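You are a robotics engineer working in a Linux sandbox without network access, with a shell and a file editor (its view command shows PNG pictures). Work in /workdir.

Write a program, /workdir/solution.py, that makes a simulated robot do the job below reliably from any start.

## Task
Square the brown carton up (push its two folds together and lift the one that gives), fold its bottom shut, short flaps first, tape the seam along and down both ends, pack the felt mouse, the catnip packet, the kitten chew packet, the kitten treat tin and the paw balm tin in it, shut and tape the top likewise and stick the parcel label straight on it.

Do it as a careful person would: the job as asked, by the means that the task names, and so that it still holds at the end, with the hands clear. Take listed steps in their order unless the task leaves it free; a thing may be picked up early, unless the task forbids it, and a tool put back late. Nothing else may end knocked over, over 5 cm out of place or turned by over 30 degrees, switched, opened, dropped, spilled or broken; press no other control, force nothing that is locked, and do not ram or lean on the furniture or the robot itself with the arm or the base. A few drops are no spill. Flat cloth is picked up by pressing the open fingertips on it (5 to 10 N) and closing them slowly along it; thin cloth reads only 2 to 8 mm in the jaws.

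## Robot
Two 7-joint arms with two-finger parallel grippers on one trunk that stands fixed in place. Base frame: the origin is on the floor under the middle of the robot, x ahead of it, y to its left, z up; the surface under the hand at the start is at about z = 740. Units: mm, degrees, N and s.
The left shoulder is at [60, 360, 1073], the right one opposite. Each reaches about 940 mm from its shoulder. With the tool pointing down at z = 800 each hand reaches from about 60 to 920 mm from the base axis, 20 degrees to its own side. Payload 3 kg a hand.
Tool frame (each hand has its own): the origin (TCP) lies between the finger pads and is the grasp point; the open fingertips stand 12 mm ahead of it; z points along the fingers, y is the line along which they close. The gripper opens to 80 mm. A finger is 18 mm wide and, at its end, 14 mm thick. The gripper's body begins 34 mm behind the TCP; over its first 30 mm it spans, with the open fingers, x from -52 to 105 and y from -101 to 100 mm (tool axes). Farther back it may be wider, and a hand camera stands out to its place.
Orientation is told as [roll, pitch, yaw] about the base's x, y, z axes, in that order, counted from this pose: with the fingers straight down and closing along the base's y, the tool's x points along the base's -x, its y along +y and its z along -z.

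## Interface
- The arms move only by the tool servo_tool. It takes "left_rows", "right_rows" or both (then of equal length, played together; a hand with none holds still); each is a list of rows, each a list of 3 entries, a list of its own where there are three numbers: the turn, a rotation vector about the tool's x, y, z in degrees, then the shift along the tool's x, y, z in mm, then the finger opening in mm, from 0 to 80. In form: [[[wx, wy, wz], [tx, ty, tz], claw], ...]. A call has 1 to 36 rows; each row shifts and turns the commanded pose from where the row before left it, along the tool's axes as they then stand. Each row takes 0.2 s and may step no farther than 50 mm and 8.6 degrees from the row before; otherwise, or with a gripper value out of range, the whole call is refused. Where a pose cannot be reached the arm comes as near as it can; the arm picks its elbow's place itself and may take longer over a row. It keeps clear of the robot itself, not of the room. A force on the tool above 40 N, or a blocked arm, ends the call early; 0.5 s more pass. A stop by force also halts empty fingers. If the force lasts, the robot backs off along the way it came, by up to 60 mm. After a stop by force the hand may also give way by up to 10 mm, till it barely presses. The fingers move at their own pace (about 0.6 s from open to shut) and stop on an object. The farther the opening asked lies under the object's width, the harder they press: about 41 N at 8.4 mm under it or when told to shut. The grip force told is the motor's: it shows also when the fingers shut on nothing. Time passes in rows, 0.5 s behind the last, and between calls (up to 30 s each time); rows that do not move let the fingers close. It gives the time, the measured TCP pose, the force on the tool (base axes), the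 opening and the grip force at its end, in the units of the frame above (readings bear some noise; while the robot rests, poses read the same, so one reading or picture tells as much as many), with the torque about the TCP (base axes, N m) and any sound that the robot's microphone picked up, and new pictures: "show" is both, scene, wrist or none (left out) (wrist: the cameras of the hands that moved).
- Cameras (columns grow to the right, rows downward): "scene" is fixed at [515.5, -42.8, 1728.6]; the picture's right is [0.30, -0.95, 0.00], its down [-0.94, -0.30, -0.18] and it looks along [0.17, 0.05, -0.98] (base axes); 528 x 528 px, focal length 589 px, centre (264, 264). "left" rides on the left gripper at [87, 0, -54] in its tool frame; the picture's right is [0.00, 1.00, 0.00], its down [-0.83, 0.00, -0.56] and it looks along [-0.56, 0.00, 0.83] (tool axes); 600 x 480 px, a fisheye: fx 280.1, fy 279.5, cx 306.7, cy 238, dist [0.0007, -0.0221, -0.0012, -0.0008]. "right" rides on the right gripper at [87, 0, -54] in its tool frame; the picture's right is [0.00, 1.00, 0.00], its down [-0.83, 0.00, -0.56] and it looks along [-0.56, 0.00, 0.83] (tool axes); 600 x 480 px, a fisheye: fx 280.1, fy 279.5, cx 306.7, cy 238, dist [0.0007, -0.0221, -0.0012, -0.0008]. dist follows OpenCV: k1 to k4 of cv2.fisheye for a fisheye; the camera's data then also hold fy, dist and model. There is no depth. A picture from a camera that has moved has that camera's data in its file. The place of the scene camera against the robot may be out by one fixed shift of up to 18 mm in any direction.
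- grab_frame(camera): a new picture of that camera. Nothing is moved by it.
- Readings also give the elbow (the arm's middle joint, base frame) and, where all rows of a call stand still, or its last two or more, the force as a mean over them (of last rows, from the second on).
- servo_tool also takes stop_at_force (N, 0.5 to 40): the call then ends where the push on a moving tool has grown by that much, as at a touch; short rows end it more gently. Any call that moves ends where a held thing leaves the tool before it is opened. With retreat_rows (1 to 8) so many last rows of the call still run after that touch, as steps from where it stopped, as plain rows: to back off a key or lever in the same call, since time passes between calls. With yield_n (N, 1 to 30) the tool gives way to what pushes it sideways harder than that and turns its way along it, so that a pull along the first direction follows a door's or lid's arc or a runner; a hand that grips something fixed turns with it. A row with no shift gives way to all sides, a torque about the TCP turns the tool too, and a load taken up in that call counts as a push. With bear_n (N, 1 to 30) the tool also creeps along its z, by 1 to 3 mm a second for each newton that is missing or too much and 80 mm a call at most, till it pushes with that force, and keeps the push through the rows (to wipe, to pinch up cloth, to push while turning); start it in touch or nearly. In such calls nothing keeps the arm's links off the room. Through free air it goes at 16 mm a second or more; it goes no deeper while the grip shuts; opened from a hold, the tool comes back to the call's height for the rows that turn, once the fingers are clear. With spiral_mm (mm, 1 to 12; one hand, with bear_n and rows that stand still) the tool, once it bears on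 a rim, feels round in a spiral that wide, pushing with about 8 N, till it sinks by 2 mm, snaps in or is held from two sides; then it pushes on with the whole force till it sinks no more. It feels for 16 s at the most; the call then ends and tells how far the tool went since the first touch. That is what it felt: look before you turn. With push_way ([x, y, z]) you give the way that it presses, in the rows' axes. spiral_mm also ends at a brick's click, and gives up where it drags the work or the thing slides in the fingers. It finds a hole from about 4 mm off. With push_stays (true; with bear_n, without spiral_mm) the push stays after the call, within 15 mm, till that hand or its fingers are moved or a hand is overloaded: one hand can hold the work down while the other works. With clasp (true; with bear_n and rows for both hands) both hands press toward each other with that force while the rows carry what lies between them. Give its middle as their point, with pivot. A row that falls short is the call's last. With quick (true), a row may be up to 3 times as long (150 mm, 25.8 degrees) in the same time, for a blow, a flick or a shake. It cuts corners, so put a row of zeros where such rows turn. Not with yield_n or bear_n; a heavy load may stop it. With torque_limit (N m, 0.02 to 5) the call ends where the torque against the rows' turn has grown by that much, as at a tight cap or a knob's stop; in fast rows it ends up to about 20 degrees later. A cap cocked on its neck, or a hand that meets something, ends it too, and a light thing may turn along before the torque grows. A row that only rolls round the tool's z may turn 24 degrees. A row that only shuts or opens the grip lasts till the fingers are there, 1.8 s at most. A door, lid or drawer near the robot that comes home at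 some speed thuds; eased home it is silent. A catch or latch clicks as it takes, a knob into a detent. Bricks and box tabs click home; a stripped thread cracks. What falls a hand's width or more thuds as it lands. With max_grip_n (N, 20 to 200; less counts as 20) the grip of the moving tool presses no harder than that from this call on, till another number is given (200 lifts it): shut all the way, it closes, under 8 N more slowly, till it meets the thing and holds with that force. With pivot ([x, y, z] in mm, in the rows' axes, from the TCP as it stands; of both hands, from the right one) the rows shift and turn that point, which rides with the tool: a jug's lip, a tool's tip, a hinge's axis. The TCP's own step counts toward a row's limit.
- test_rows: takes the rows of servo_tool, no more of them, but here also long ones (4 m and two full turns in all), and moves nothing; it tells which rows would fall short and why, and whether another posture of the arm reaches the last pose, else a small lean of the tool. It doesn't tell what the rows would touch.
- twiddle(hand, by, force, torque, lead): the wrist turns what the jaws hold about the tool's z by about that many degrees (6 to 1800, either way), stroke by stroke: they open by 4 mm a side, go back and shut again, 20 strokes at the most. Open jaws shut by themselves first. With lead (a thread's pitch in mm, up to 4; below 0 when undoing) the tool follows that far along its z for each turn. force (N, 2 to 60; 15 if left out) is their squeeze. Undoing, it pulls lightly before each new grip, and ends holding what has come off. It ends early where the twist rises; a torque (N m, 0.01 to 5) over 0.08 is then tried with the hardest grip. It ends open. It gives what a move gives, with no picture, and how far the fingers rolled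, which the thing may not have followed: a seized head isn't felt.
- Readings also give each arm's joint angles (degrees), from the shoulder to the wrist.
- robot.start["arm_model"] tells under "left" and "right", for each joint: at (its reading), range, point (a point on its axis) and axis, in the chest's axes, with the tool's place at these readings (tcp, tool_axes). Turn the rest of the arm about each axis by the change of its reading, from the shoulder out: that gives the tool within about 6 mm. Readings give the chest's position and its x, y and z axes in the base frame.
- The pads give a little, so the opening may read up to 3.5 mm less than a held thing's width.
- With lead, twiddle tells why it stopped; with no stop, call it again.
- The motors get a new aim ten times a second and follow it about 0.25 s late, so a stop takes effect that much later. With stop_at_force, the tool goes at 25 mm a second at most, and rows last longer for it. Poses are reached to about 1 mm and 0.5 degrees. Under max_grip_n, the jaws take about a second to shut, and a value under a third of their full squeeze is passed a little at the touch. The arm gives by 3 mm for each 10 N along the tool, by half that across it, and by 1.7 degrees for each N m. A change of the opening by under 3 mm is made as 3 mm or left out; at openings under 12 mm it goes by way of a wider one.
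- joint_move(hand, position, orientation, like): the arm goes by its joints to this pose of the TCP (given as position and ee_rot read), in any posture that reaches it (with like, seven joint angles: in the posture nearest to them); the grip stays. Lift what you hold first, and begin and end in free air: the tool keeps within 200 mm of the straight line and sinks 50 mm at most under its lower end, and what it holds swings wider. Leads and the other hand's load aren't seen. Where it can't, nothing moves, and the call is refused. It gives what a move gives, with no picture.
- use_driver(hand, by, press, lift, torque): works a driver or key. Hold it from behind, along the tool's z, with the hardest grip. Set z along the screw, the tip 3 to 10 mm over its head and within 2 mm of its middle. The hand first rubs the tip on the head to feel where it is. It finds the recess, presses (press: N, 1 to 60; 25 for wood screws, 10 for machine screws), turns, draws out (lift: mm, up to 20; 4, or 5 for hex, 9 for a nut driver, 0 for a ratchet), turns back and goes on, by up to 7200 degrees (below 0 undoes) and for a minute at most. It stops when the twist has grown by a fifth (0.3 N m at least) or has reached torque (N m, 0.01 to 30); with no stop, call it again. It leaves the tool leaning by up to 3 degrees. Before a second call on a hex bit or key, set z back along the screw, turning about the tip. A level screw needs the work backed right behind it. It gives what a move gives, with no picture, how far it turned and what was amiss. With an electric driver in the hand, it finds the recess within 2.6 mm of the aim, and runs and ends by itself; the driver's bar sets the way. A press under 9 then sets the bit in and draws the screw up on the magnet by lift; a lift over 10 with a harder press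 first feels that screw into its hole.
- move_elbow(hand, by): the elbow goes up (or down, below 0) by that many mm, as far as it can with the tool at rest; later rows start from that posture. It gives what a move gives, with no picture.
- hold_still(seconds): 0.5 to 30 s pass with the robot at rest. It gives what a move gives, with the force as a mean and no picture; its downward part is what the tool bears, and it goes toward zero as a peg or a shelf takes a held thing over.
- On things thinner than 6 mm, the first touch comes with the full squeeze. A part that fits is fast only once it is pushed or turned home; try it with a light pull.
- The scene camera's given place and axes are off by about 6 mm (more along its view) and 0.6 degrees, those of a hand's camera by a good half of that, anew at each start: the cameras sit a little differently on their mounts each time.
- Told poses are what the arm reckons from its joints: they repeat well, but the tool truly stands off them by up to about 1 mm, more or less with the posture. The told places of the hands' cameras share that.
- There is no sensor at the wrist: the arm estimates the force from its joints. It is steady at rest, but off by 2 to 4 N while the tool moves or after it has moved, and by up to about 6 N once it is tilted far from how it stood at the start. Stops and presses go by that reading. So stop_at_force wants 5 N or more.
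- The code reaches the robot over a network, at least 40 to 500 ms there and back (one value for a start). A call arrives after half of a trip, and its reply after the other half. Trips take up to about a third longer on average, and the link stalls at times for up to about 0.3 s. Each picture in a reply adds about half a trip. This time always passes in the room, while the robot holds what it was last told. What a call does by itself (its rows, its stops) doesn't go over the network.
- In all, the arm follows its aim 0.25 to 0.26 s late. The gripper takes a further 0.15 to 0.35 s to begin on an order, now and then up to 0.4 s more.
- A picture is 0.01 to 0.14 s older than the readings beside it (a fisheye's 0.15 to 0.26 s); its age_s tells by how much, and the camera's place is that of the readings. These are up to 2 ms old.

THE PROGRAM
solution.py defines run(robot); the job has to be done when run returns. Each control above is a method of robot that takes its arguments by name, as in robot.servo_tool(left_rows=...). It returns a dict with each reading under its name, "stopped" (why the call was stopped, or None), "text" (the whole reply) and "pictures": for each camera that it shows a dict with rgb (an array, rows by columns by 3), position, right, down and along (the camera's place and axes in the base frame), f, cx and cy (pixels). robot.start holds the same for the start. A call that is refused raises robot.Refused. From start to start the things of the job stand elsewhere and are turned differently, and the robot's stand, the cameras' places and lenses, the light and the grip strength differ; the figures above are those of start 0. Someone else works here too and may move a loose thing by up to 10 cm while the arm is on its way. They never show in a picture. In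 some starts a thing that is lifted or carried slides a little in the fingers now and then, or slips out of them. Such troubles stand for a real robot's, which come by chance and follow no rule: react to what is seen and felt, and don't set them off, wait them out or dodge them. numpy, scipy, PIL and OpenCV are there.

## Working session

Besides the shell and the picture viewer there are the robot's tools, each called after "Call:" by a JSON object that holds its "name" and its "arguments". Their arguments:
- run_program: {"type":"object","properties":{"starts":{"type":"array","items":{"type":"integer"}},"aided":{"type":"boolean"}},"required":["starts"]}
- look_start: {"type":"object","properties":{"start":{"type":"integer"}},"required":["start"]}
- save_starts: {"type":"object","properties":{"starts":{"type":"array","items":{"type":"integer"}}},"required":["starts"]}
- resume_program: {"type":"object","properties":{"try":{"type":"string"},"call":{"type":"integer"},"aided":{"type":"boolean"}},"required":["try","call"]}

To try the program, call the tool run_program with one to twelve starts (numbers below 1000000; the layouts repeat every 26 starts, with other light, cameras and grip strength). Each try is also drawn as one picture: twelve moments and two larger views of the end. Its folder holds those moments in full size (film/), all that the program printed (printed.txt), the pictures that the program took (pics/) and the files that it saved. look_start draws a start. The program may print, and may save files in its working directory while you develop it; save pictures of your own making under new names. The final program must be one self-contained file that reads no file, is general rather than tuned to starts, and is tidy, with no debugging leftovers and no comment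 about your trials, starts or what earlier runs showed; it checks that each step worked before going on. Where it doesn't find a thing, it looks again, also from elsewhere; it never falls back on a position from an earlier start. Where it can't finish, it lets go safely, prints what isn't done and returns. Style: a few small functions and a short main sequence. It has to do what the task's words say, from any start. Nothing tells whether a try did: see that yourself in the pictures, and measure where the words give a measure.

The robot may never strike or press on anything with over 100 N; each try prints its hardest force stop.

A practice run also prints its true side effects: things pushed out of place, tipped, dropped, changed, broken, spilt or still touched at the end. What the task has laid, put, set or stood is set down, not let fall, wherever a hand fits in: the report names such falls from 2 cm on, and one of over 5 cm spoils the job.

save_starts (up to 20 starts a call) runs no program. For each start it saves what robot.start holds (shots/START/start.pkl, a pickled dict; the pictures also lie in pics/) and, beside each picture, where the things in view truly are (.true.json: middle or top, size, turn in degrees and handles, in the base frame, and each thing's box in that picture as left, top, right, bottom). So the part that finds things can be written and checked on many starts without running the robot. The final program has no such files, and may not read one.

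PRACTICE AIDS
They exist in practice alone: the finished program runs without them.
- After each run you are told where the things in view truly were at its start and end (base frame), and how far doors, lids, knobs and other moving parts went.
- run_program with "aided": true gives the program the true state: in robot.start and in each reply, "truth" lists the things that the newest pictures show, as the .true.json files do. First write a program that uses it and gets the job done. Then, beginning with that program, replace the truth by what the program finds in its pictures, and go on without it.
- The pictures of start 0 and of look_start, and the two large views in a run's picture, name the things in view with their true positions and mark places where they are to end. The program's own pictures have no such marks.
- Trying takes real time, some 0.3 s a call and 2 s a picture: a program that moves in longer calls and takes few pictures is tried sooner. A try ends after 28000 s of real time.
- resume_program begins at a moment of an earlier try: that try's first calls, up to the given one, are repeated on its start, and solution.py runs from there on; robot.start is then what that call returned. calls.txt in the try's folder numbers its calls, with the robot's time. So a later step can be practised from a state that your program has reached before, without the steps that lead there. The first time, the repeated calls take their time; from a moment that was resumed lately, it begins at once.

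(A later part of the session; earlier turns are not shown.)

Call:
{"name": "run_program", "arguments": {"starts": [50,42,49,29,46,52], "aided": true}}

```text
start 50: the program ran to its end; ended at 986 s after 526 calls; force stops 0; side effects: none; picture: runs/087_start50/film.png
truly, at the start (base frame, mm): brown carton middle [675.0, -8.0, 742.0], turned -88.0 degrees; felt mouse middle [661.0, 173.0, 762.0], turned 0.0 degrees; brown carton inside top [635.0, -10.0, 828.0], turned -88.0 degrees; catnip packet middle [836.0, 313.0, 766.0], turned -88.0 degrees; kitten chew packet middle [752.0, 315.0, 767.0], turned -93.0 degrees; kitten treat tin middle [836.0, 193.0, 771.0], turned -90.0 degrees; paw balm tin middle [756.0, 215.0, 764.0], turned -90.0 degrees; parcel label middle [583.0, 297.0, 825.0], turned -90.0 degrees; brown carton back bottom flap middle [592.0, -182.0, 752.0], turned to 0.0 degrees (shut 90.0, open 0.0); brown carton right bottom flap middle [597.0, -207.0, 745.0], turned to -0.0 degrees (shut 90.0, open 0.0); brown carton back wall middle [681.0, -178.0, 752.0], turned to 178.0 degrees (shut 90.0, open 0.0); brown carton right wall middle [682.0, -204.0, 745.0], turned to 2.0 degrees (shut 90.0, open 0.0); label feeder middle [609.0, 297.0, 787.0], turned -90.0 degrees; brown carton front bottom flap middle [586.0, -12.0, 742.0], turned to 0.0 degrees (shut 90.0, open 0.0); brown carton left bottom flap middle [589.0, 13.0, 749.0], turned to 0.0 degrees (shut 90.0, open 0.0); brown carton back top flap middle [770.0, -175.0, 752.0], turned to 0.0 degrees (shut 90.0, open 0.0)
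truly, at the end (base frame, mm): brown carton middle [598.0, -212.0, 787.0], turned 161.0 degrees; parcel label middle [611.0, -170.0, 835.0], turned -110.0 degrees; label feeder middle [609.0, 297.0, 787.0], turned -90.0 degrees; brown carton front top flap middle [613.0, -172.0, 833.0], turned to 90.2 degrees (shut 90.0, open 0.0); blue tape gun middle [697.0, -454.0, 779.0], turned 0.0 degrees; brown carton left top flap middle [688.0, -153.0, 829.0], turned to 89.9 degrees (shut 90.0, open 0.0); tape gun board middle [705.0, -453.0, 745.0], turned -94.0 degrees; brown carton right top flap middle [560.0, -106.0, 829.0], turned to 89.9 degrees (shut 90.0, open 0.0); goods board middle [700.0, 255.0, 745.0], turned -90.0 degrees; brown carton back top flap middle [636.0, -87.0, 833.0], turned to 90.2 degrees (shut 90.0, open 0.0); brown carton left wall middle [730.0, -166.0, 787.0], turned to 87.9 degrees (shut 90.0, open 0.0); tea towel middle [450.0, 702.0, 882.0], its own corners [[283.0, 815.0, 880.0], [285.0, 811.0, 882.0], [292.0, 812.0, 883.0], [296.0, 812.0, 886.0]], 27% lying open; brown carton right wall middle [518.0, -93.0, 787.0], turned to 87.9 degrees (shut 90.0, open 0.0)
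truly, parts that move: brown carton back bottom flap turns from 90 (shut) to 0 (open) degrees: 0 at the start, -35.5 to 90.3 on the way, 90 at the end; brown carton right bottom flap turns from 90 (shut) to 0 (open) degrees: -0 at the start, -0 to 91.3 on the way, 89.7 at the end; brown carton back wall turns from 90 (shut) to 0 (open) degrees: 178 at the start, 54.8 to 178 on the way, 92.1 at the end; brown carton right wall turns from 90 (shut) to 0 (open) degrees: 2 at the start, 2 to 125.2 on the way, 87.9 at the end; brown carton front bottom flap turns from 90 (shut) to 0 (open) degrees: 0 at the start, -1.5 to 90.3 on the way, 90 at the end; brown carton left bottom flap turns from 90 (shut) to 0 (open) degrees: 0 at the start, 0 to 91.3 on the way, 89.7 at the end; brown carton back top flap turns from 90 (shut) to 0 (open) degrees: 0 at the start, -34.8 to 90.3 on the way, 90.2 at the end; brown carton left wall turns from 90 (shut) to 0 (open) degrees: 2 at the start, 2 to 125.2 on the way, 87.9 at the end
FAILED #98 t=201 stopped in row 3 (right hand): the held thing left the tool; the commanded pose is now the | move:148 < nudge:166 < take_gun:892 < shut_and_tape:996
peek labelled [ 624.1 -129.2  -19.    -1.5] (array([  0.9, -42.8,   0.7]), np.float64(-1.0), 0) l F[ 0.8 -0.9 -1. ] w14.4 r F[0.3 0.5 0.2] w44.1
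The parcel is done.

start 42: the program ran to its end; ended at 1139 s after 500 calls; force stops 0; side effects: none; picture: runs/087_start42/film.png
truly, at the start (base frame, mm): brown carton middle [721.0, -45.0, 742.0], turned -85.0 degrees; felt mouse middle [711.0, 123.0, 762.0], turned 0.0 degrees; brown carton inside top [681.0, -49.0, 828.0], turned -85.0 degrees; catnip packet middle [886.0, 263.0, 766.0], turned -88.0 degrees; kitten chew packet middle [802.0, 265.0, 767.0], turned -93.0 degrees; kitten treat tin middle [886.0, 143.0, 771.0], turned -90.0 degrees; paw balm tin middle [806.0, 165.0, 764.0], turned -90.0 degrees; parcel label middle [633.0, 247.0, 825.0], turned -90.0 degrees; label feeder middle [659.0, 247.0, 787.0], turned -90.0 degrees; brown carton back bottom flap middle [648.0, -222.0, 752.0], turned to 0.0 degrees (shut 90.0, open 0.0); brown carton right bottom flap middle [654.0, -247.0, 745.0], turned to -0.0 degrees (shut 90.0, open 0.0); brown carton front bottom flap middle [632.0, -53.0, 742.0], turned to 0.0 degrees (shut 90.0, open 0.0); brown carton left bottom flap middle [634.0, -28.0, 749.0], turned to 0.0 degrees (shut 90.0, open 0.0); brown carton back wall middle [736.0, -214.0, 752.0], turned to 178.0 degrees (shut 90.0, open 0.0); brown carton right wall middle [739.0, -239.0, 745.0], turned to 2.0 degrees (shut 90.0, open 0.0); brown carton left wall middle [718.0, -20.0, 749.0], turned to 2.0 degrees (shut 90.0, open 0.0)
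truly, at the end (base frame, mm): brown carton middle [600.0, -214.0, 787.0], turned 160.0 degrees; parcel label middle [610.0, -173.0, 835.0], turned -109.0 degrees; brown carton front top flap middle [614.0, -174.0, 833.0], turned to 90.1 degrees (shut 90.0, open 0.0); label feeder middle [659.0, 247.0, 787.0], turned -90.0 degrees; blue tape gun middle [722.0, -433.0, 779.0], turned -6.0 degrees; brown carton left top flap middle [690.0, -156.0, 829.0], turned to 89.9 degrees (shut 90.0, open 0.0); tea towel middle [500.0, 652.0, 882.0], its own corners [[333.0, 765.0, 880.0], [335.0, 761.0, 882.0], [342.0, 762.0, 883.0], [346.0, 762.0, 886.0]], 27% lying open; tape gun board middle [728.0, -435.0, 745.0], turned -98.0 degrees; brown carton right top flap middle [562.0, -107.0, 829.0], turned to 89.9 degrees (shut 90.0, open 0.0); brown carton back top flap middle [637.0, -89.0, 833.0], turned to 90.1 degrees (shut 90.0, open 0.0); brown carton left wall middle [731.0, -169.0, 787.0], turned to 87.7 degrees (shut 90.0, open 0.0); goods board middle [750.0, 205.0, 745.0], turned -90.0 degrees; brown carton right wall middle [520.0, -94.0, 787.0], turned to 87.7 degrees (shut 90.0, open 0.0); ironing board middle [400.0, 650.0, 439.0], turned 0.0 degrees
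truly, parts that move: brown carton back bottom flap turns from 90 (shut) to 0 (open) degrees: 0 at the start, -35.9 to 90.3 on the way, 90 at the end; brown carton right bottom flap turns from 90 (shut) to 0 (open) degrees: -0 at the start, -0 to 91.1 on the way, 89.7 at the end; brown carton front bottom flap turns from 90 (shut) to 0 (open) degrees: 0 at the start, -1.5 to 90.3 on the way, 90 at the end; brown carton left bottom flap turns from 90 (shut) to 0 (open) degrees: 0 at the start, 0 to 91.1 on the way, 89.7 at the end; brown carton back wall turns from 90 (shut) to 0 (open) degrees: 178 at the start, 55.2 to 178 on the way, 92.3 at the end; brown carton right wall turns from 90 (shut) to 0 (open) degrees: 2 at the start, 2 to 124.8 on the way, 87.7 at the end; brown carton left wall turns from 90 (shut) to 0 (open) degrees: 2 at the start, 2 to 124.8 on the way, 87.7 at the end; brown carton back top flap turns from 90 (shut) to 0 (open) degrees: 0 at the start, -35.3 to 90.3 on the way, 90.1 at the end
peek labelled [ 625.9 -131.2  -20.    -2.7] (array([ -0.7, -44.8,   0.7]), np.float64(1.0), 0) l F[-3.1  0.2 -2.2] w14.2 r F[ 1.1  0.  -0.1] w43.9
The parcel is done.

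start 49: the program ran to its end; ended at 999 s after 496 calls; force stops 0; side effects: none; picture: runs/087_start49/film.png
truly, at the start (base frame, mm): brown carton middle [630.0, 5.0, 742.0], turned -78.0 degrees; felt mouse middle [661.0, 173.0, 762.0], turned 0.0 degrees; brown carton inside top [591.0, -3.0, 828.0], turned -78.0 degrees; catnip packet middle [836.0, 313.0, 766.0], turned -88.0 degrees; kitten chew packet middle [752.0, 315.0, 767.0], turned -93.0 degrees; kitten treat tin middle [836.0, 193.0, 771.0], turned -90.0 degrees; paw balm tin middle [756.0, 215.0, 764.0], turned -90.0 degrees; parcel label middle [583.0, 297.0, 825.0], turned -90.0 degrees; label feeder middle [609.0, 297.0, 787.0], turned -90.0 degrees; brown carton back wall middle [664.0, -162.0, 752.0], turned to 178.0 degrees (shut 90.0, open 0.0); brown carton right wall middle [669.0, -187.0, 745.0], turned to 2.0 degrees (shut 90.0, open 0.0); brown carton back bottom flap middle [577.0, -180.0, 752.0], turned to 0.0 degrees (shut 90.0, open 0.0); brown carton right bottom flap middle [586.0, -204.0, 745.0], turned to -0.0 degrees (shut 90.0, open 0.0); brown carton back top flap middle [751.0, -144.0, 752.0], turned to 0.0 degrees (shut 90.0, open 0.0); brown carton right top flap middle [753.0, -169.0, 745.0], turned to -0.0 degrees (shut 90.0, open 0.0); goods board middle [700.0, 255.0, 745.0], turned -90.0 degrees
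truly, at the end (base frame, mm): brown carton middle [601.0, -215.0, 787.0], turned 160.0 degrees; parcel label middle [611.0, -171.0, 835.0], turned -110.0 degrees; label feeder middle [609.0, 297.0, 787.0], turned -90.0 degrees; brown carton front top flap middle [616.0, -175.0, 833.0], turned to 90.2 degrees (shut 90.0, open 0.0); blue tape gun middle [691.0, -417.0, 779.0], turned 12.0 degrees; brown carton left top flap middle [691.0, -158.0, 829.0], turned to 89.9 degrees (shut 90.0, open 0.0); tape gun board middle [697.0, -418.0, 745.0], turned -81.0 degrees; brown carton right top flap middle [563.0, -107.0, 829.0], turned to 89.9 degrees (shut 90.0, open 0.0); goods board middle [700.0, 255.0, 745.0], turned -90.0 degrees; brown carton back top flap middle [639.0, -90.0, 833.0], turned to 90.2 degrees (shut 90.0, open 0.0); brown carton left wall middle [733.0, -171.0, 787.0], turned to 87.7 degrees (shut 90.0, open 0.0); tea towel middle [450.0, 702.0, 882.0], its own corners [[283.0, 815.0, 880.0], [285.0, 811.0, 882.0], [292.0, 812.0, 883.0], [296.0, 812.0, 886.0]], 27% lying open; brown carton right wall middle [522.0, -94.0, 787.0], turned to 87.7 degrees (shut 90.0, open 0.0)
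truly, parts that move: brown carton back wall turns from 90 (shut) to 0 (open) degrees: 178 at the start, 55.8 to 178 on the way, 92.3 at the end; brown carton right wall turns from 90 (shut) to 0 (open) degrees: 2 at the start, 2 to 124.2 on the way, 87.7 at the end; brown carton back bottom flap turns from 90 (shut) to 0 (open) degrees: 0 at the start, -35.1 to 90.3 on the way, 90 at the end; brown carton right bottom flap turns from 90 (shut) to 0 (open) degrees: -0 at the start, -0 to 90.9 on the way, 89.7 at the end; brown carton back top flap turns from 90 (shut) to 0 (open) degrees: 0 at the start, -34.4 to 90.3 on the way, 90.2 at the end; brown carton right top flap turns from 90 (shut) to 0 (open) degrees: -0 at the start, -1.3 to 90.5 on the way, 89.9 at the end; brown carton left wall turns from 90 (shut) to 0 (open) degrees: 2 at the start, 2 to 124.2 on the way, 87.7 at the end; brown carton left top flap turns from 90 (shut) to 0 (open) degrees: 0 at the start, -1.5 to 90.5 on the way, 89.9 at the end
peek labelled [ 627.6 -132.4  -20.    -2.2] (array([ -2.3, -42. ,   0.7]), np.float64(0.0), 0) l F[ 2.9  1.1 -1.7] w14.3 r F[0.5 2.  2.3] w44.1
The parcel is done.

start 29: the program ran to its end; ended at 956 s after 534 calls; force stops 0; side effects: none; picture: runs/087_start29/film.png
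truly, at the start (base frame, mm): brown carton middle [673.0, -16.0, 742.0], turned -83.0 degrees; felt mouse middle [661.0, 173.0, 762.0], turned 0.0 degrees; brown carton inside top [634.0, -21.0, 828.0], turned -83.0 degrees; catnip packet middle [836.0, 313.0, 766.0], turned -88.0 degrees; kitten chew packet middle [752.0, 315.0, 767.0], turned -93.0 degrees; kitten treat tin middle [836.0, 193.0, 771.0], turned -90.0 degrees; paw balm tin middle [756.0, 215.0, 764.0], turned -90.0 degrees; parcel label middle [583.0, 297.0, 825.0], turned -90.0 degrees; label feeder middle [609.0, 297.0, 787.0], turned -90.0 degrees; brown carton back bottom flap middle [606.0, -196.0, 752.0], turned to 0.0 degrees (shut 90.0, open 0.0); brown carton right bottom flap middle [613.0, -220.0, 745.0], turned to -0.0 degrees (shut 90.0, open 0.0); brown carton back wall middle [694.0, -185.0, 752.0], turned to 178.0 degrees (shut 90.0, open 0.0); brown carton front bottom flap middle [585.0, -27.0, 742.0], turned to 0.0 degrees (shut 90.0, open 0.0); blue tape gun middle [669.0, -387.0, 779.0], turned 9.0 degrees; brown carton left bottom flap middle [585.0, -2.0, 749.0], turned to 0.0 degrees (shut 90.0, open 0.0); goods board middle [700.0, 255.0, 745.0], turned -90.0 degrees
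truly, at the end (base frame, mm): brown carton middle [560.0, -198.0, 787.0], turned 161.0 degrees; felt mouse middle [657.0, -148.0, 760.0], turned -107.0 degrees; kitten treat tin middle [948.0, 315.0, 761.0], turned 146.0 degrees; paw balm tin middle [756.0, 215.0, 764.0], turned -90.0 degrees; parcel label middle [583.0, 297.0, 825.0], turned -90.0 degrees; brown carton front top flap middle [560.0, -198.0, 876.0], turned to -0.4 degrees (shut 90.0, open 0.0); label feeder middle [609.0, 297.0, 787.0], turned -90.0 degrees; blue tape gun middle [666.0, -386.0, 779.0], turned 11.0 degrees; brown carton left top flap middle [692.0, -151.0, 872.0], turned to 0.0 degrees (shut 90.0, open 0.0); tape gun board middle [673.0, -385.0, 745.0], turned -83.0 degrees; goods board middle [700.0, 255.0, 745.0], turned -90.0 degrees; brown carton right top flap middle [479.0, -78.0, 872.0], turned to -1.4 degrees (shut 90.0, open 0.0); brown carton left wall middle [692.0, -151.0, 787.0], turned to 87.8 degrees (shut 90.0, open 0.0); tea towel middle [450.0, 702.0, 882.0], its own corners [[283.0, 815.0, 880.0], [285.0, 811.0, 882.0], [292.0, 812.0, 883.0], [296.0, 812.0, 886.0]], 27% lying open; brown carton left bottom flap middle [650.0, -139.0, 746.0], turned to 89.8 degrees (shut 90.0, open 0.0); brown carton back top flap middle [619.0, -11.0, 870.0], turned to -30.1 degrees (shut 90.0, open 0.0)
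truly, parts that move: brown carton back bottom flap turns from 90 (shut) to 0 (open) degrees: 0 at the start, -34.8 to 90.3 on the way, 90.1 at the end; brown carton right bottom flap turns from 90 (shut) to 0 (open) degrees: -0 at the start, -0 to 91.4 on the way, 89.8 at the end; brown carton back wall turns from 90 (shut) to 0 (open) degrees: 178 at the start, 55.2 to 178 on the way, 92.2 at the end; brown carton front bottom flap turns from 90 (shut) to 0 (open) degrees: 0 at the start, -1.5 to 90.3 on the way, 90.1 at the end; brown carton left bottom flap turns from 90 (shut) to 0 (open) degrees: 0 at the start, 0 to 91.4 on the way, 89.8 at the end; brown carton back top flap turns from 90 (shut) to 0 (open) degrees: 0 at the start, -35.8 to 5.8 on the way, -30.1 at the end; brown carton right wall turns from 90 (shut) to 0 (open) degrees: 2 at the start, 2 to 124.8 on the way, 87.8 at the end; brown carton right top flap turns from 90 (shut) to 0 (open) degrees: -0 at the start, -1.4 to -0 on the way, -1.4 at the end
FAILED #267 t=534 stopped in row 4 (left hand): the held thing left the tool; the commanded pose is now the  | move:148 < pick:1181 < pack:1246
FAILED #325 t=634 stopped in row 4 (left hand): the held thing left the tool; the commanded pose is now the  | move:148 < pick:1181 < pack:1246
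FAILED #353 t=682 stopped in row 12 (left hand): the held thing left the tool; the commanded pose is now the | move:148 < go:153 < travel:163 < put_in:1197 < pack:1247
FAILED #407 t=769 stopped in row 7 (left hand): the held thing left the tool; the commanded pose is now the  | move:148 < pick:1182 < pack:1246
FAILED #443 t=820 a thing does not stay where it is | home_in:441 < pick:1167 < pack:1246
FAILED #467 t=854 the kitten treat tin cannot be found | find:431 < see:1154 < home_in:438 < pick:1167 < pack:1246
FAILED #491 t=888 the kitten treat tin cannot be found | find:431 < see:1154 < home_in:438 < pick:1167 < pack:1246
FAILED #526 t=943 stopped in row 3 (left hand): the held thing left the tool; the commanded pose is now the  | move:148 < pick:1181 < pack:1246
Not done: pack the kitten treat tin, pack the paw balm tin, shut and tape its top, stick the label on.

start 46: the program ran to its end; ended at 814 s after 468 calls; force stops 0; side effects: none; picture: runs/087_start46/film.png
truly, at the start (base frame, mm): brown carton middle [668.0, -23.0, 742.0], turned -90.0 degrees; felt mouse middle [661.0, 173.0, 762.0], turned 0.0 degrees; brown carton inside top [629.0, -22.0, 828.0], turned -90.0 degrees; catnip packet middle [836.0, 313.0, 766.0], turned -88.0 degrees; kitten chew packet middle [752.0, 315.0, 767.0], turned -93.0 degrees; kitten treat tin middle [836.0, 193.0, 771.0], turned -90.0 degrees; paw balm tin middle [756.0, 215.0, 764.0], turned -90.0 degrees; parcel label middle [583.0, 297.0, 825.0], turned -90.0 degrees; brown carton back bottom flap middle [578.0, -192.0, 752.0], turned to 0.0 degrees (shut 90.0, open 0.0); brown carton back wall middle [667.0, -193.0, 752.0], turned to 178.0 degrees (shut 90.0, open 0.0); brown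 carton front bottom flap middle [579.0, -22.0, 742.0], turned to 0.0 degrees (shut 90.0, open 0.0); brown carton left bottom flap middle [583.0, 3.0, 749.0], turned to 0.0 degrees (shut 90.0, open 0.0); label feeder middle [609.0, 297.0, 787.0], turned -90.0 degrees; brown carton left wall middle [668.0, 2.0, 749.0], turned to 2.0 degrees (shut 90.0, open 0.0); brown carton back top flap middle [756.0, -193.0, 752.0], turned to 0.0 degrees (shut 90.0, open 0.0); brown carton front top flap middle [757.0, -23.0, 742.0], turned to 0.0 degrees (shut 90.0, open 0.0)
truly, at the end (base frame, mm): brown carton middle [562.0, -203.0, 787.0], turned 160.0 degrees; kitten treat tin middle [523.0, -54.0, 768.0], turned 30.0 degrees; paw balm tin middle [690.0, 454.0, 754.0], turned -79.0 degrees; parcel label middle [583.0, 297.0, 825.0], turned -90.0 degrees; brown carton front top flap middle [561.0, -204.0, 876.0], turned to -1.5 degrees (shut 90.0, open 0.0); label feeder middle [609.0, 297.0, 787.0], turned -90.0 degrees; brown carton left top flap middle [694.0, -159.0, 872.0], turned to -0.7 degrees (shut 90.0, open 0.0); blue tape gun middle [681.0, -393.0, 779.0], turned 9.0 degrees; tape gun board middle [687.0, -392.0, 745.0], turned -84.0 degrees; goods board middle [700.0, 255.0, 745.0], turned -90.0 degrees; brown carton right top flap middle [483.0, -83.0, 872.0], turned to -0.4 degrees (shut 90.0, open 0.0); brown carton left wall middle [693.0, -158.0, 787.0], turned to 87.7 degrees (shut 90.0, open 0.0); tea towel middle [450.0, 702.0, 882.0], its own corners [[283.0, 815.0, 880.0], [285.0, 811.0, 882.0], [292.0, 812.0, 883.0], [296.0, 812.0, 886.0]], 27% lying open; brown carton left bottom flap middle [652.0, -145.0, 746.0], turned to 89.8 degrees (shut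 90.0, open 0.0); brown carton back top flap middle [622.0, -18.0, 871.0], turned to -29.4 degrees (shut 90.0, open 0.0); brown carton right wall middle [483.0, -82.0, 787.0], turned to 87.7 degrees (shut 90.0, open 0.0)
truly, parts that move: brown carton back bottom flap turns from 90 (shut) to 0 (open) degrees: 0 at the start, -34.8 to 90.3 on the way, 90.1 at the end; brown carton back wall turns from 90 (shut) to 0 (open) degrees: 178 at the start, 55.5 to 178 on the way, 92.3 at the end; brown carton front bottom flap turns from 90 (shut) to 0 (open) degrees: 0 at the start, -1.5 to 90.3 on the way, 90.1 at the end; brown carton left bottom flap turns from 90 (shut) to 0 (open) degrees: 0 at the start, 0 to 90.9 on the way, 89.8 at the end; brown carton left wall turns from 90 (shut) to 0 (open) degrees: 2 at the start, 2 to 124.5 on the way, 87.7 at the end; brown carton back top flap turns from 90 (shut) to 0 (open) degrees: 0 at the start, -35 to 1.6 on the way, -29.4 at the end; brown carton front top flap turns from 90 (shut) to 0 (open) degrees: 0 at the start, -1.5 to 1.6 on the way, -1.5 at the end; brown carton right wall turns from 90 (shut) to 0 (open) degrees: 2 at the start, 2 to 124.5 on the way, 87.7 at the end
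FAILED #253 t=479 the catnip packet is not well in the fingers | pick:1180 < pack:1246
FAILED #370 t=672 stopped in row 8 (left hand): the held thing left the tool; the commanded pose is now the  | move:148 < pick:1182 < pack:1246
FAILED #392 t=704 the paw balm tin cannot be found | search:1148 < pick:1167 < pack:1246
FAILED #414 t=738 the paw balm tin cannot be found | search:1148 < pick:1167 < pack:1246
FAILED #438 t=770 the paw balm tin cannot be found | find:431 < see:1154 < home_in:438 < pick:1167 < pack:1246
FAILED #460 t=802 the paw balm tin cannot be found | search:1148 < pick:1167 < pack:1246
Not done: pack the paw balm tin, shut and tape its top, stick the label on.

start 52: the program ran to its end; ended at 952 s after 497 calls; force stops 0; side effects: none; picture: runs/087_start52/film.png
truly, at the start (base frame, mm): brown carton middle [666.0, -18.0, 742.0], turned -90.0 degrees; felt mouse middle [661.0, 173.0, 762.0], turned 0.0 degrees; brown carton inside top [627.0, -18.0, 828.0], turned -90.0 degrees; catnip packet middle [836.0, 313.0, 766.0], turned -88.0 degrees; kitten chew packet middle [752.0, 315.0, 767.0], turned -93.0 degrees; kitten treat tin middle [836.0, 193.0, 771.0], turned -90.0 degrees; paw balm tin middle [756.0, 215.0, 764.0], turned -90.0 degrees; parcel label middle [583.0, 297.0, 825.0], turned -90.0 degrees; label feeder middle [609.0, 297.0, 787.0], turned -90.0 degrees; brown carton back wall middle [665.0, -188.0, 752.0], turned to 178.0 degrees (shut 90.0, open 0.0); brown carton back bottom flap middle [576.0, -188.0, 752.0], turned to 0.0 degrees (shut 90.0, open 0.0); brown carton back top flap middle [754.0, -189.0, 752.0], turned to 0.0 degrees (shut 90.0, open 0.0); brown carton front bottom flap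 middle [577.0, -18.0, 742.0], turned to 0.0 degrees (shut 90.0, open 0.0); goods board middle [700.0, 255.0, 745.0], turned -90.0 degrees; brown carton left wall middle [666.0, 7.0, 749.0], turned to 2.0 degrees (shut 90.0, open 0.0); brown carton left bottom flap middle [581.0, 7.0, 749.0], turned to 0.0 degrees (shut 90.0, open 0.0)
truly, at the end (base frame, mm): brown carton middle [598.0, -214.0, 787.0], turned 160.0 degrees; parcel label middle [610.0, -173.0, 835.0], turned -110.0 degrees; label feeder middle [609.0, 297.0, 787.0], turned -90.0 degrees; brown carton front top flap middle [613.0, -174.0, 833.0], turned to 90.2 degrees (shut 90.0, open 0.0); brown carton left top flap middle [689.0, -156.0, 829.0], turned to 89.9 degrees (shut 90.0, open 0.0); blue tape gun middle [740.0, -451.0, 779.0], turned 17.0 degrees; brown carton right top flap middle [561.0, -107.0, 829.0], turned to 89.9 degrees (shut 90.0, open 0.0); goods board middle [700.0, 255.0, 745.0], turned -90.0 degrees; tape gun board middle [745.0, -449.0, 745.0], turned -76.0 degrees; brown carton back top flap middle [636.0, -89.0, 833.0], turned to 90.2 degrees (shut 90.0, open 0.0); brown carton left wall middle [730.0, -169.0, 787.0], turned to 87.7 degrees (shut 90.0, open 0.0); tea towel middle [450.0, 702.0, 882.0], its own corners [[283.0, 815.0, 880.0], [285.0, 811.0, 882.0], [292.0, 812.0, 883.0], [296.0, 812.0, 886.0]], 27% lying open; brown carton right wall middle [519.0, -94.0, 787.0], turned to 87.7 degrees (shut 90.0, open 0.0)
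truly, parts that move: brown carton back wall turns from 90 (shut) to 0 (open) degrees: 178 at the start, 55.5 to 178 on the way, 92.3 at the end; brown carton back bottom flap turns from 90 (shut) to 0 (open) degrees: 0 at the start, -34.7 to 90.3 on the way, 90 at the end; brown carton back top flap turns from 90 (shut) to 0 (open) degrees: 0 at the start, -35.6 to 90.3 on the way, 90.2 at the end; brown carton front bottom flap turns from 90 (shut) to 0 (open) degrees: 0 at the start, -1.5 to 90.3 on the way, 90 at the end; brown carton left wall turns from 90 (shut) to 0 (open) degrees: 2 at the start, 2 to 124.5 on the way, 87.7 at the end; brown carton left bottom flap turns from 90 (shut) to 0 (open) degrees: 0 at the start, 0 to 92.3 on the way, 89.7 at the end; brown carton right wall turns from 90 (shut) to 0 (open) degrees: 2 at the start, 2 to 124.5 on the way, 87.7 at the end; brown carton right top flap turns from 90 (shut) to 0 (open) degrees: -0 at the start, -1.4 to 91.5 on the way, 89.9 at the end
FAILED #447 t=846 stopped in row 2 (left hand): the held thing left the tool; the commanded pose is now the  | move:148 < take_label:1285 < label_box:1335
peek labelled [ 624.6 -131.4  -20.    -2.2] (array([  0.6, -44.1,   0.7]), np.float64(0.0), 0) l F[-1.7 -0.4  0.6] w14.3 r F[ 0.6  0.6 -0.1] w43.9
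The parcel is done.
```

```bash
cd /workdir; sed -n '/pack the felt mouse/,$p' runs/087_start29/log.txt | grep -v "^While\|failed None\|NOTE stopped" | cut -c1-175
```

```text
STEP #220 t=454 pack the felt mouse
SEE 25 #225 t=464 felt mouse [681. 174.   0.] q0.22 err [20.  1.] 
   choice [180 -20   0 -10] 6 [681. 174. 775.] 25
SEE 26 #229 t=469 felt mouse [680. 174.   0.] q0.00 err [19.  1.] 
   choice [180 -20   0 -10] 6 [680. 174. 775.] 25
   grip 17.2 17.2
SEE 27 #239 t=485 carton [ 582.8 -115.3  -20.3   -2.    -0.7   -0.3   -1.8  -30.2] q0.21 err [ 0.3  0.1 -0.3  0.2] bt-30 fb90 ft0 lt0 rt0 
rest 774.0 #242 t=496 l[ 575.5 -137.5  774.5] F[0.4 0.1 0.6] w17 q[ 28  55  20  82 -22  46 -54]
swept #247 t=505 l[ 575.4 -137.8  776.8] F[-0.3  0.5  0.1] w80 q[ 29  55  19  82 -22  47 -54]
SEE 28 #251 t=510 carton [ 587.1 -114.7  -19.6   -2.    -2.6   -0.4   -2.4  -29.2] q0.21 err [ 1.1  0.4 -0.6 -0.3] bt-30 fb90 ft0 lt0 rt-1 
   packed felt[ 77.  -8. -72.] y-107 t175
   in box felt mouse [array([ 75.1, -23.8])] [66.4 25.3]
STEP #252 t=510 pack the catnip packet
SEE 29 #257 t=517 catnip packet [836.9 313.8 -88.3] q0.32 err [0.9 0.8] (1, 837, 314, -88, 0.32) (1, 752, 316, -93, 0.27) 
   choice [180   0   0   0] 12 [836.9 313.8 782. ] 32
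SEE 30 #261 t=524 catnip packet [836.3 312.1 -88.3] q0.32 err [ 0.3 -0.9] (1, 836, 312, -88, 0.32) (0.8, 832, 323, -88, 0.25) 
   choice [180   0   0   0] 11 [836.3 312.1 782. ] 32
   grip 43.2 10.2
FAILED #267 t=534 stopped in row 4 (left hand): the held thing left the tool; the commanded pose is now the  | move:148 < pick:1181 < pack:1246
end #267 t=534 l[836.4 320.5 820. ] F[ 0.7 -0.3  1.4] w39 q[ -4  62  11  60 -11  59 -80] r[ 639.6 -479.9 1079.1] F[ 0.5  1.1 -0.7] w0 q[  -1    7  -12  108    2   65 -103]
STEP #276 t=548 pack the catnip packet
SEE 32 #279 t=555 carton [ 586.8 -115.8  -19.5   -1.9   -2.8   -0.5   -1.5  -30.8] q0.21 err [ 0.9 -0.6 -0.5 -0.3] bt-30 fb90 ft0 lb89 lt0 rt-1 
   packed felt[ 77.  -7. -72.] y-107 t175
   in box catnip packet [] []
SEE 33 #284 t=561 catnip packet [836.3 315.  -87.8] q0.30 err [ 0.3 -0. ] (1, 836, 315, -88, 0.3) (1, 837, 194, -25, 0.25) 
   choice [180   0   0   0] 19 [836.3 315.  782. ] 32
SEE 34 #288 t=567 catnip packet [836.3 313.6 -88. ] q0.31 err [ 0.3 -1.4] (1, 836, 314, -88, 0.31) (0.8, 833, 317, -88, 0.26) 
   choice [180   0   0   0] 19 [836.3 313.6 782. ] 32
   grip 43.2 10.6
SEE 35 #297 t=584 carton [ 587.3 -115.7  -19.5   -2.1   -2.4   -0.7   -2.3  -30.3] q0.19 err [ 1.4 -0.5 -0.5 -0.4] bt-30 fb90 ft0 lb89 lt0 rt-1 
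rest 783.7 #300 t=596 l[ 552.2 -126.5  782.5] F[0.8 0.6 0.9] w43 q[ 30  68  23  54 -11  84 -63]
swept #305 t=605 l[ 576.3 -134.6  775.4] F[0.8 0.8 0.6] w80 q[ 29  54  18  83 -21  46 -54]
SEE 36 #309 t=610 carton [ 586.6 -115.9  -19.4   -1.9   -2.    -0.3   -1.1  -30.8] q0.20 err [ 0.6 -0.7 -0.4 -0.3] bt-30 fb90 ft0 lb89 lt0 rt-1 
   packed felt[ 77.  -7. -72.] y-107 t175 catnip[-80. -27. -69.] y-109 t0
   in box catnip packet [array([-76.4, -24.1])] [90.3 47.6]
STEP #310 t=610 pack the kitten chew packet
SEE 37 #315 t=617 kitten chew packet [752.6 316.  -93.1] q0.27 err [0.6 1. ] (1, 836, 193, -34, 0.27) (1, 753, 316, -93, 0.27) 
   choice [180   0  10  12] 9 [752.6 316.  784. ] 34
SEE 38 #319 t=624 kitten chew packet [752.8 314.4  86.3] q0.32 err [ 0.8 -0.6] (1, 753, 314, 86, 0.32) (0.8, 762, 324, 86, 0.21) 
   choice [ 0  0 10 12] 8 [752.8 314.4 784. ] 34
   grip 51.2 13.7
FAILED #325 t=634 stopped in row 4 (left hand): the held thing left the tool; the commanded pose is now the  | move:148 < pick:1181 < pack:1246
end #325 t=634 l[761.  329.5 819.9] F[ 0.2  0.5 -0.1] w45 q[-11  53  16  76  -1  63 -92] r[ 639.7 -480.  1080.4] F[1.4 0.4 0. ] w14 q[  -2    8  -10  108    1   65 -102]
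STEP #333 t=647 pack the kitten chew packet
SEE 40 #336 t=654 carton [ 586.2 -115.3  -19.4   -2.3   -2.1   -0.4   -1.8  -30.3] q0.21 err [ 0.3 -0.2 -0.4 -0.7] bt-30 fb90 ft0 lt0 rt-1 
   packed felt[ 78.  -7. -72.] y-107 t175 catnip[-80. -28. -70.] y-109 t0
   in box kitten chew packet [array([ 303.1, -198.8])] [75.5 29.2]
SEE 41 #341 t=660 kitten chew packet [751.1 319.5 -92.1] q0.28 err [0.1 0.5] (1, 751, 319, -92, 0.28) (1, 836, 193, -32, 0.26) 
   choice [180   0  10  12] 9 [751.1 319.5 784. ] 34
SEE 42 #345 t=667 kitten chew packet [751.  318.4  86.9] q0.32 err [ 0.  -0.6] (1, 751, 318, 87, 0.32) (0.8, 759, 318, 88, 0.21) 
   choice [ 0  0 10 12] 9 [751.  318.4 784. ] 34
   grip 51.2 16.3
   #353 NOTE heard: thud
FAILED #353 t=682 stopped in row 12 (left hand): the held thing left the tool; the commanded pose is now the | move:148 < go:153 < travel:163 < put_in:1197 < pack:1247
end #353 t=682 l[670.2  89.7 983.9] F[-0.3  0.7  0.1] w46 q[  4  28  21  94   1  62 -79] r[ 639.8 -479.5 1079.4] F[ 0.9  0.1 -0.5] w14 q[  -3    7   -9  108    1   65 -102]
STEP #361 t=692 pack the kitten chew packet
SEE 44 #364 t=700 carton [ 586.9 -115.1  -19.4   -2.    -2.3   -0.4   -1.8  -30. ] q0.22 err [ 0.9  0.  -0.4 -0.3] bt-30 fb90 ft0 lt0 rt-1 
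   packed felt[ 77.  -8. -72.] y-107 t175 catnip[-80. -28. -69.] y-109 t0
   in box kitten chew packet [array([ 302.3, -193.5])] [68.  24.1]
SEE 45 #369 t=705 kitten chew packet [665.1  84.   55.3] q0.23 err [-1.9  2. ] (1, 836, 193, -16, 0.26) (0.8, 858, 189, 80, 0.24) 
   choice [ 0  0  0 12] 17 [665.1  84.  774. ] 34
SEE 46 #373 t=712 kitten chew packet [666.6  80.6  54.5] q0.35 err [-0.4 -1.4] (1, 667, 81, 54, 0.35) (0.8, 662, 84, 56, 0.25) 
   choice [ 0  0  0 12] 16 [666.6  80.6 774. ] 34
   grip 49.2 10.7
SEE 47 #382 t=728 carton [ 586.2 -116.2  -19.3   -1.8   -1.9   -0.2   -2.6  -31.3] q0.20 err [ 0.2 -1.  -0.3 -0.2] bt-30 fb90 ft0 lt0 rt-1 
rest 779.0 #385 t=738 l[ 581.6 -143.9  786.2] F[0.4 0.3 2.3] w49 q[ 27  54  20  84 -12  42 -62]
SEE 48 #390 t=744 carton [ 586.8 -114.9  -19.5   -2.3   -1.5    0.1   -1.1  -30.8] q0.21 err [ 0.9  0.3 -0.5 -0.7] bt-30 fb90 ft0 lt0 rt-1 
   packed felt[ 77.  -8. -72.] y-107 t175 catnip[-80. -28. -69.] y-109 t0 chew[  5. -34. -70.] y-109 t4
   in box kitten chew packet [array([  5.9, -30. ]), array([ 301.9, -194.7])] [86.6 51.9 68.3 24. ]
STEP #391 t=744 pack the kitten treat tin
SEE 49 #396 t=751 kitten treat tin [835.  193.2 -26.5] q0.25 err [-1.   0.2] (1, 835, 193, -27, 0.25) (0.8, 859, 185, 78, 0.23) 
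   choice [150   0   0  12] 25 [835.  193.2 792. ] 42
SEE 50 #400 t=757 kitten treat tin [836.1 192.7 -47.7] q0.26 err [ 0.1 -0.3] (1, 836, 193, -48, 0.26) (0.8, 830, 191, 53, 0.17) 
   choice [180   0   0  12] 27 [836.1 192.7 792. ] 42
   grip 49.2 17.9
   #407 NOTE heard: thud
FAILED #407 t=769 stopped in row 7 (left hand): the held thing left the tool; the commanded pose is now the  | move:148 < pick:1182 < pack:1246
end #407 t=769 l[790.1 214.9 983.1] F[ 0.2  0.7 -0.7] w46 q[  2  35  10  84   2  52 -39] r[ 640.5 -479.7 1080.1] F[ 1.3  1.6 -1.2] w14 q[  -4    8   -8  108    1   65 -102]
STEP #415 t=780 pack the kitten treat tin
   #417 tight left [ 37  34   5  83 -15  69 119] travel
SEE 52 #418 t=786 carton [ 584.9 -114.   -19.7   -2.3   -2.3   -0.6   -0.1  -30.1] q0.22 err [-1.   1.2 -0.7 -0.6] bb90 bt-30 ft0 lt0 rt-1 
   packed felt[ 79.  -8. -72.] y-107 t175 catnip[-78. -29. -70.] y-109 t0 chew[  7. -35. -70.] y-109 t4
   in box kitten treat tin [] [22.  8.]
SEE 53 #423 t=792 kitten treat tin [945.5 311.6 -89.5] q0.18 err [-2.5 -1.4] (0.8, 946, 312, -90, 0.23) (1, 756, 215, 0, 0.2) 
   choice [180  30 -25  25] 12 [945.5 311.6 790. ] 50
SEE 54 #427 t=798 kitten treat tin None q0.13 err  (0.8, 944, 316, 105, 0.13) (1, 920, 332, 89, 0.07) 
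SEE 55 #429 t=799 kitten treat tin [921.6 329.3 -90.1] q0.13 err [-26.4  16.3] (0.8, 945, 312, -73, 0.15) (1, 922, 329, -90, 0.13) 
   choice [270   0   0  24] 25 [921.6 329.3 782. ] 42
SEE 56 #434 t=808 kitten treat tin [934.8 315.8   1.9] q0.17 err [-13.2   2.8] (0.8, 935, 316, 2, 0.21) (1, 911, 321, -88, 0.1) 
   choice [180  20  20  25] 26 [934.8 315.8 790. ] 50
SEE 57 #436 t=810 kitten treat tin None q0.13 err  (0.8, 925, 312, 174, 0.14) (1, 910, 306, 90, 0.09) 
SEE 58 #438 t=812 kitten treat tin [910.6 307.5  89.8] q0.14 err [-37.4  -5.5] (1, 911, 308, 90, 0.14) (0.8, 940, 310, 177, 0.0) 
   choice [60  0 -7 18] 15 [910.6 307.5 782. ] 42
SEE 59 #443 t=820 kitten treat tin [948.2 315.   -8.2] q0.23 err [0.2 2. ] (0.8, 948, 315, -8, 0.29) (1, 916, 319, -89, 0.1) 
FAILED #443 t=820 a thing does not stay where it is | home_in:441 < pick:1167 < pack:1246
end #443 t=820 l[865.6 316.  901.6] F[-0.3 -0.1  1.5] w72 q[ -7  50  13  75 -11  37 -23] r[ 639.5 -480.3 1079.6] F[ 1.9  0.7 -0.5] w14 q[  -5    7   -7  108    1   65 -102]
STEP #451 t=831 pack the kitten treat tin
   #453 tight left [ 37  33   6  84 -15  68 119] travel
SEE 61 #454 t=838 carton [ 582.1 -113.9  -19.8   -2.4   -0.6   -0.5   -1.1  -31.3] q0.23 err [-3.8  1.3 -0.8 -0.7] bb90 bt-30 ft0 lt0 rt-1 
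   packed felt[ 82.  -7. -72.] y-107 t175 catnip[-75. -28. -69.] y-109 t0 chew[ 10. -34. -70.] y-109 t4
   in box kitten treat tin [] [22.  8.]
SEE 62 #459 t=843 kitten treat tin [944.8 309.9 -86.1] q0.20 err [-3.2 -3.1] (0.8, 945, 310, -86, 0.24) (1, 757, 217, 0, 0.2) 
   choice [180  30 -25  25] 12 [944.8 309.9 790. ] 50
SEE 63 #463 t=850 kitten treat tin None q0.13 err  (0.8, 936, 319, -16, 0.15) (1, 917, 330, -90, 0.08) 
SEE 64 #465 t=852 kitten treat tin None q0.13 err  (0.8, 948, 306, -70, 0.14) (1, 919, 327, -90, 0.1) 
SEE 65 #467 t=854 kitten treat tin None q0.13 err  
FAILED #467 t=854 the kitten treat tin cannot be found | find:431 < see:1154 < home_in:438 < pick:1167 < pack:1246
end #467 t=854 l[902.3 331.7 965.4] F[-0.8  0.6  0.4] w64 q[-15  50  22  76 -15  24 -55] r[ 640.1 -479.7 1079.6] F[ 1.8  0.2 -0.3] w14 q[  -6    7   -6  108    1   65 -102]
STEP #475 t=865 pack the kitten treat tin
   #477 tight left [ 37  32   6  86 -16  68 119] travel
SEE 67 #478 t=872 carton [ 584.4 -113.5  -19.8   -2.4   -1.4   -0.2    0.5  -30.9] q0.24 err [-1.5  1.7 -0.8 -0.8] bb90 bt-30 ft0 lt0 rt-1 
   packed felt[ 80.  -8. -72.] y-107 t175 catnip[-77. -29. -69.] y-109 t0 chew[  8. -35. -70.] y-109 t4
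   in box kitten treat tin [] [24.  6.]
SEE 68 #483 t=879 kitten treat tin [945.7 311.7 -89.6] q0.18 err [-2.3 -1.3] (0.8, 946, 312, -90, 0.22) (1, 756, 215, 0, 0.2) 
   choice [180  30 -25  25] 12 [945.7 311.7 790. ] 50
SEE 69 #487 t=885 kitten treat tin None q0.13 err  (0.8, 943, 318, 105, 0.13) (1, 919, 333, 90, 0.07) 
SEE 70 #489 t=886 kitten treat tin None q0.13 err  (1, 922, 330, -90, 0.13) (0.8, 931, 318, -9, 0.13) 
SEE 71 #491 t=888 kitten treat tin None q0.13 err  
FAILED #491 t=888 the kitten treat tin cannot be found | find:431 < see:1154 < home_in:438 < pick:1167 < pack:1246
end #491 t=888 l[903.8 335.9 964.9] F[-0.7 -0.7  0.5] w64 q[-17  51  25  74 -13  26 -61] r[ 639.5 -480.4 1080.9] F[ 1.2  1.  -0.5] w14 q[  -6    7   -6  108    1   65 -102]
STEP #499 t=899 pack the kitten treat tin
   #501 tight left [ 37  33   6  84 -16  69 119] travel
SEE 73 #502 t=906 carton [ 583.8 -113.2  -19.9   -2.3   -0.7   -1.4    0.8  -30.4] q0.22 err [-2.2  1.9 -0.9 -0.7] bb90 bt-30 ft0 lt0 rt-1 
   packed felt[ 81.  -8. -72.] y-107 t175 catnip[-76. -29. -70.] y-109 t0 chew[  9. -35. -70.] y-109 t4
   in box kitten treat tin [] [22.  6.]
SEE 74 #507 t=912 kitten treat tin [946.4 311.5 -78.4] q0.16 err [-1.6 -1.5] (1, 756, 215, 0, 0.21) (0.8, 946, 311, -78, 0.2) 
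   choice [180  30 -20  40] 10 [946.4 311.5 790. ] 50
SEE 75 #511 t=918 kitten treat tin None q0.13 err  (0.8, 922, 322, 1, 0.11) (1, 912, 350, -91, 0.07) 
SEE 76 #513 t=921 kitten treat tin [936.1 323.1 -26.4] q0.16 err [-11.9  10.1] (0.8, 936, 323, -26, 0.19) (1, 909, 335, -90, 0.11) 
   choice [180   0 -20  25] 21 [936.1 323.1 790. ] 50
SEE 77 #518 t=929 kitten treat tin [945.2 316.6  -4.8] q0.24 err [-2.8  3.6] (0.8, 945, 317, -5, 0.3) (1, 913, 320, -91, 0.11) 
   choice [180 -30 -10  40] 8 [945.2 316.6 790. ] 50
   grip 48.5 17.5
FAILED #526 t=943 stopped in row 3 (left hand): the held thing left the tool; the commanded pose is now the  | move:148 < pick:1181 < pack:1246
end #526 t=943 l[927.4 323.  804.6] F[-0.5  0.9  0.5] w37 q[-11  73  22  59   2  14 -52] r[ 639.3 -479.8 1079.1] F[ 1.8  1.5 -1.2] w14 q[  -7    7   -5  108    1   65 -102]
Not done: pack the kitten treat tin, pack the paw balm tin, shut and tape its top, stick the label on.
```

```bash
cd /workdir && sed -n '/pack the catnip/,$p' runs/087_start46/log.txt | grep -v "^While\|failed None\|NOTE stopped\|packed\|carton \[\|in box" | cut -c1-165 | head -60; grep -B3 -A3 FAILED runs/087_start5[02]/log.txt | cut -c26-200 | grep -v "^While"
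```

```text
STEP #237 t=457 pack the catnip packet
SEE 27 #242 t=463 catnip packet [835.5 312.2 -87.2] q0.29 err [-0.5 -0.8] (1, 835, 312, -87, 0.29) (1, 752, 314, 87, 0.26) 
   choice [180   0   0   0] 10 [835.5 312.2 782. ] 32
SEE 28 #246 t=469 catnip packet [835.1 314.1 -87.8] q0.29 err [-0.9  1.1] (1, 835, 314, -88, 0.29) (0.8, 831, 325, -90, 0.25) 
   choice [180   0   0   0] 9 [835.1 314.1 782. ] 32
   grip 28.8 0.0
FAILED #253 t=479 the catnip packet is not well in the fingers | pick:1180 < pack:1246
end #253 t=479 l[834.8 322.8 778.5] F[-0.2 -0.2 -0.9] w29 q[ -3  66  10  58 -11  57 -81] r[ 639.7 -480.  1080.3] F[-1.4 -0.2  0.1] w0 q[  -3    7  -10  108    2   65
STEP #262 t=493 pack the catnip packet
SEE 31 #270 t=506 catnip packet [811.6 268.1 -87.8] q0.26 err [-0.4  0.1] (1, 751, 314, -92, 0.26) (1, 751, 314, -92, 0.26) 
   choice [0 0 0 0] 9 [811.6 268.1 782. ] 32
SEE 32 #274 t=512 catnip packet [813.  269.7 -87.8] q0.30 err [1.  1.7] (1, 813, 270, -88, 0.3) (0.8, 809, 266, -88, 0.25) 
   choice [0 0 0 0] 8 [813.  269.7 782. ] 32
   grip 43.1 12.7
rest 783.7 #286 t=541 l[ 551.2 -129.   783.9] F[-1.   0.  -1.8] w43 q[ 30  68  22  55 -10  84 -63]
swept #291 t=550 l[ 575.5 -137.3  776.4] F[-0.9 -0.7  0. ] w80 q[ 30  54  18  83 -20  46 -55]
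STEP #296 t=555 pack the kitten chew packet
SEE 35 #301 t=561 kitten chew packet [751.3 314.8 -92.1] q0.26 err [-0.7 -0.2] (1, 751, 315, -92, 0.26) (1, 838, 192, -26, 0.24) 
   choice [180   0  10  12] 7 [751.3 314.8 784. ] 34
SEE 36 #305 t=567 kitten chew packet [751.8 315.3  86.9] q0.32 err [-0.2  0.3] (1, 752, 315, 87, 0.32) (0.8, 740, 314, 177, 0.21) 
   choice [ 0  0 10 12] 9 [751.8 315.3 784. ] 34
   grip 51.1 18.9
rest 779.0 #317 t=594 l[ 580.1 -145.3  780.7] F[-1.6 -3.3  1.7] w51 q[ 26  55  21  83 -15  42 -60]
STEP #323 t=599 pack the kitten treat tin
SEE 39 #328 t=605 kitten treat tin [836.9 192.  -40.5] q0.25 err [ 0.9 -1. ] (1, 837, 192, -40, 0.25) (1, 755, 213, 0, 0.18) 
   choice [165   0   0  12] 26 [836.9 192.  792. ] 42
SEE 40 #332 t=610 kitten treat tin [837.3 192.3 -47.5] q0.27 err [ 1.3 -0.7] (1, 837, 192, -48, 0.27) (0.8, 831, 200, -47, 0.0) 
   choice [180   0   0  12] 27 [837.3 192.3 792. ] 42
   grip 49.3 20.2
   #340 tight left [ 51  34 -12  84  -5  68 114] travel
rest 793.8 #344 t=636 l[571.5 -75.  793.4] F[-2.7  1.5 -0.1] w49 q[ 46  62  -8  61   5  85 107]
   #347 tight left [ 54  49 -16  84   1  53 114] make_room
swept #349 t=645 l[593.5 -82.9 776.6] F[-1.6  3.2 -0.1] w68 q[ 56  53 -18  85   5  49 112]
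STEP #354 t=649 pack the paw balm tin
SEE 43 #359 t=655 paw balm tin [755.1 214.2   0.1] q0.18 err [-0.9 -0.8] (1, 755, 214, 0, 0.18) (0.8, 760, 213, 2, 0.15) 
   choice [120   0   0  12] 13 [755.1 214.2 778. ] 28
SEE 44 #363 t=660 paw balm tin [757.3 214.2 -67.4] q0.22 err [ 1.3 -0.8] (1, 757, 214, -67, 0.22) (0.8, 764, 197, 27, 0.18) 
   choice [180   0   0  12] 12 [757.3 214.2 778. ] 28
   grip 41.0 18.9
   #370 NOTE heard: thud
FAILED #370 t=672 stopped in row 8 (left hand): the held thing left the tool; the commanded pose is now the  | move:148 < pick:1182 < pack:1246
end #370 t=672 l[744.8 242.4 983.5] F[-0.7 -1.7 -0.6] w36 q[  5  27   3  96  12  52 -66] r[ 639.7 -480.2 1079.5] F[-0.4 -1.   0.4] w14 q[  -4    7   -8  108    1   6
STEP #378 t=682 pack the paw balm tin
   #380 tight left [ 37  34   7  82 -16  69 119] travel
SEE 47 #386 t=693 paw balm tin None q0.13 err  (1, 690, 424, -45, 0.12) (0.8, 671, 429, 35, 0.07) 
SEE 48 #388 t=696 paw balm tin None q0.13 err  
SEE 49 #390 t=700 paw balm tin None q0.13 err  (1, 697, 430, 20, 0.0) (0.8, 682, 415, 20, 0.0) 
SEE 50 #392 t=704 paw balm tin None q0.13 err  
FAILED #392 t=704 the paw balm tin cannot be found | search:1148 < pick:1167 < pack:1246
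end #392 t=704 l[ 559.7  329.6 1019.9] F[ 1.2 -0.3  0.9] w80 q[ -45   -7   48  132    6   53 -181] r[ 640.2 -479.9 1079.9] F[0.5 0.  0.1] w14 q[  -5    7   -7  108  
STEP #400 t=717 pack the paw balm tin
   #402 tight left [ 38  35   5  82 -15  70 119] travel
SEE 53 #408 t=728 paw balm tin None q0.13 err  (1, 691, 423, 45, 0.13) (0.8, 669, 424, 34, 0.09) 
SEE 54 #410 t=732 paw balm tin None q0.13 err  
SEE 55 #412 t=735 paw balm tin None q0.13 err  (1, 696, 431, 20, 0.0) (0.8, 681, 416, 20, 0.0) 
SEE 56 #414 t=738 paw balm tin None q0.13 err  
FAILED #414 t=738 the paw balm tin cannot be found | search:1148 < pick:1167 < pack:1246
end #414 t=738 l[ 560.2  330.5 1020.4] F[ 0.5 -0.6 -1.3] w80 q[ -41   -6   44  132    6   53 -181] r[ 640.3 -480.2 1079.1] F[-0.4 -0.8  0.7] w14 q[  -5    8   -7  10
STEP #422 t=751 pack the paw balm tin
   #424 tight left [ 38  35   4  81 -15  70 118] travel
SEE 15 #90 t=191 tape gun [ 838.6 -505.5   -0.5] q0.31 err  
SEE 16 #92 t=193 tape gun [ 840.8 -505.4   -0.6] q0.31 err [-0.2  0.5] 
   #98 NOTE stopped in row 3 (right hand): the held thing left the tool; the commanded pose is now the measured one
FAILED #98 t=201 stopped in row 3 (right hand): the held thing left the tool; the commanded pose is now the | move:148 < nudge:166 < take_gun:892 < shut_and_tape:996
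end #98 t=201 l[501.  -85.1 934.3] F[ 1.1 -0.1  2.1] w50 q[ 42  22   3 110  -2  48  25] r[ 655.  -469.7  903.6] F[-0.9  1.7  1.1] w0 q[-23  19  12 124  -4  25  -8]
SEE 17 #101 t=201 failed None q0.00 err  

STEP #439 t=828 stick the label on
SEE 53 #442 t=835 label [583.1 297.4   0.3] q0.47 err [0.1 0.4] 
   #447 NOTE stopped in row 2 (left hand): the held thing left the tool; the commanded pose is now the measured one
FAILED #447 t=846 stopped in row 2 (left hand): the held thing left the tool; the commanded pose is now the  | move:148 < take_label:1285 < label_box:1335
end #447 t=846 l[534.1 297.1 839.5] F[-5.7 -1.1  5.4] w9 q[ -28   17   32  140 -152   18   59] r[ 679.4 -400.   999.8] F[ 1.1  0.6 -0.8] w80 q[-33  19  32 107 -12  57 -86]
SEE 54 #450 t=846 failed None q0.00 err  
```

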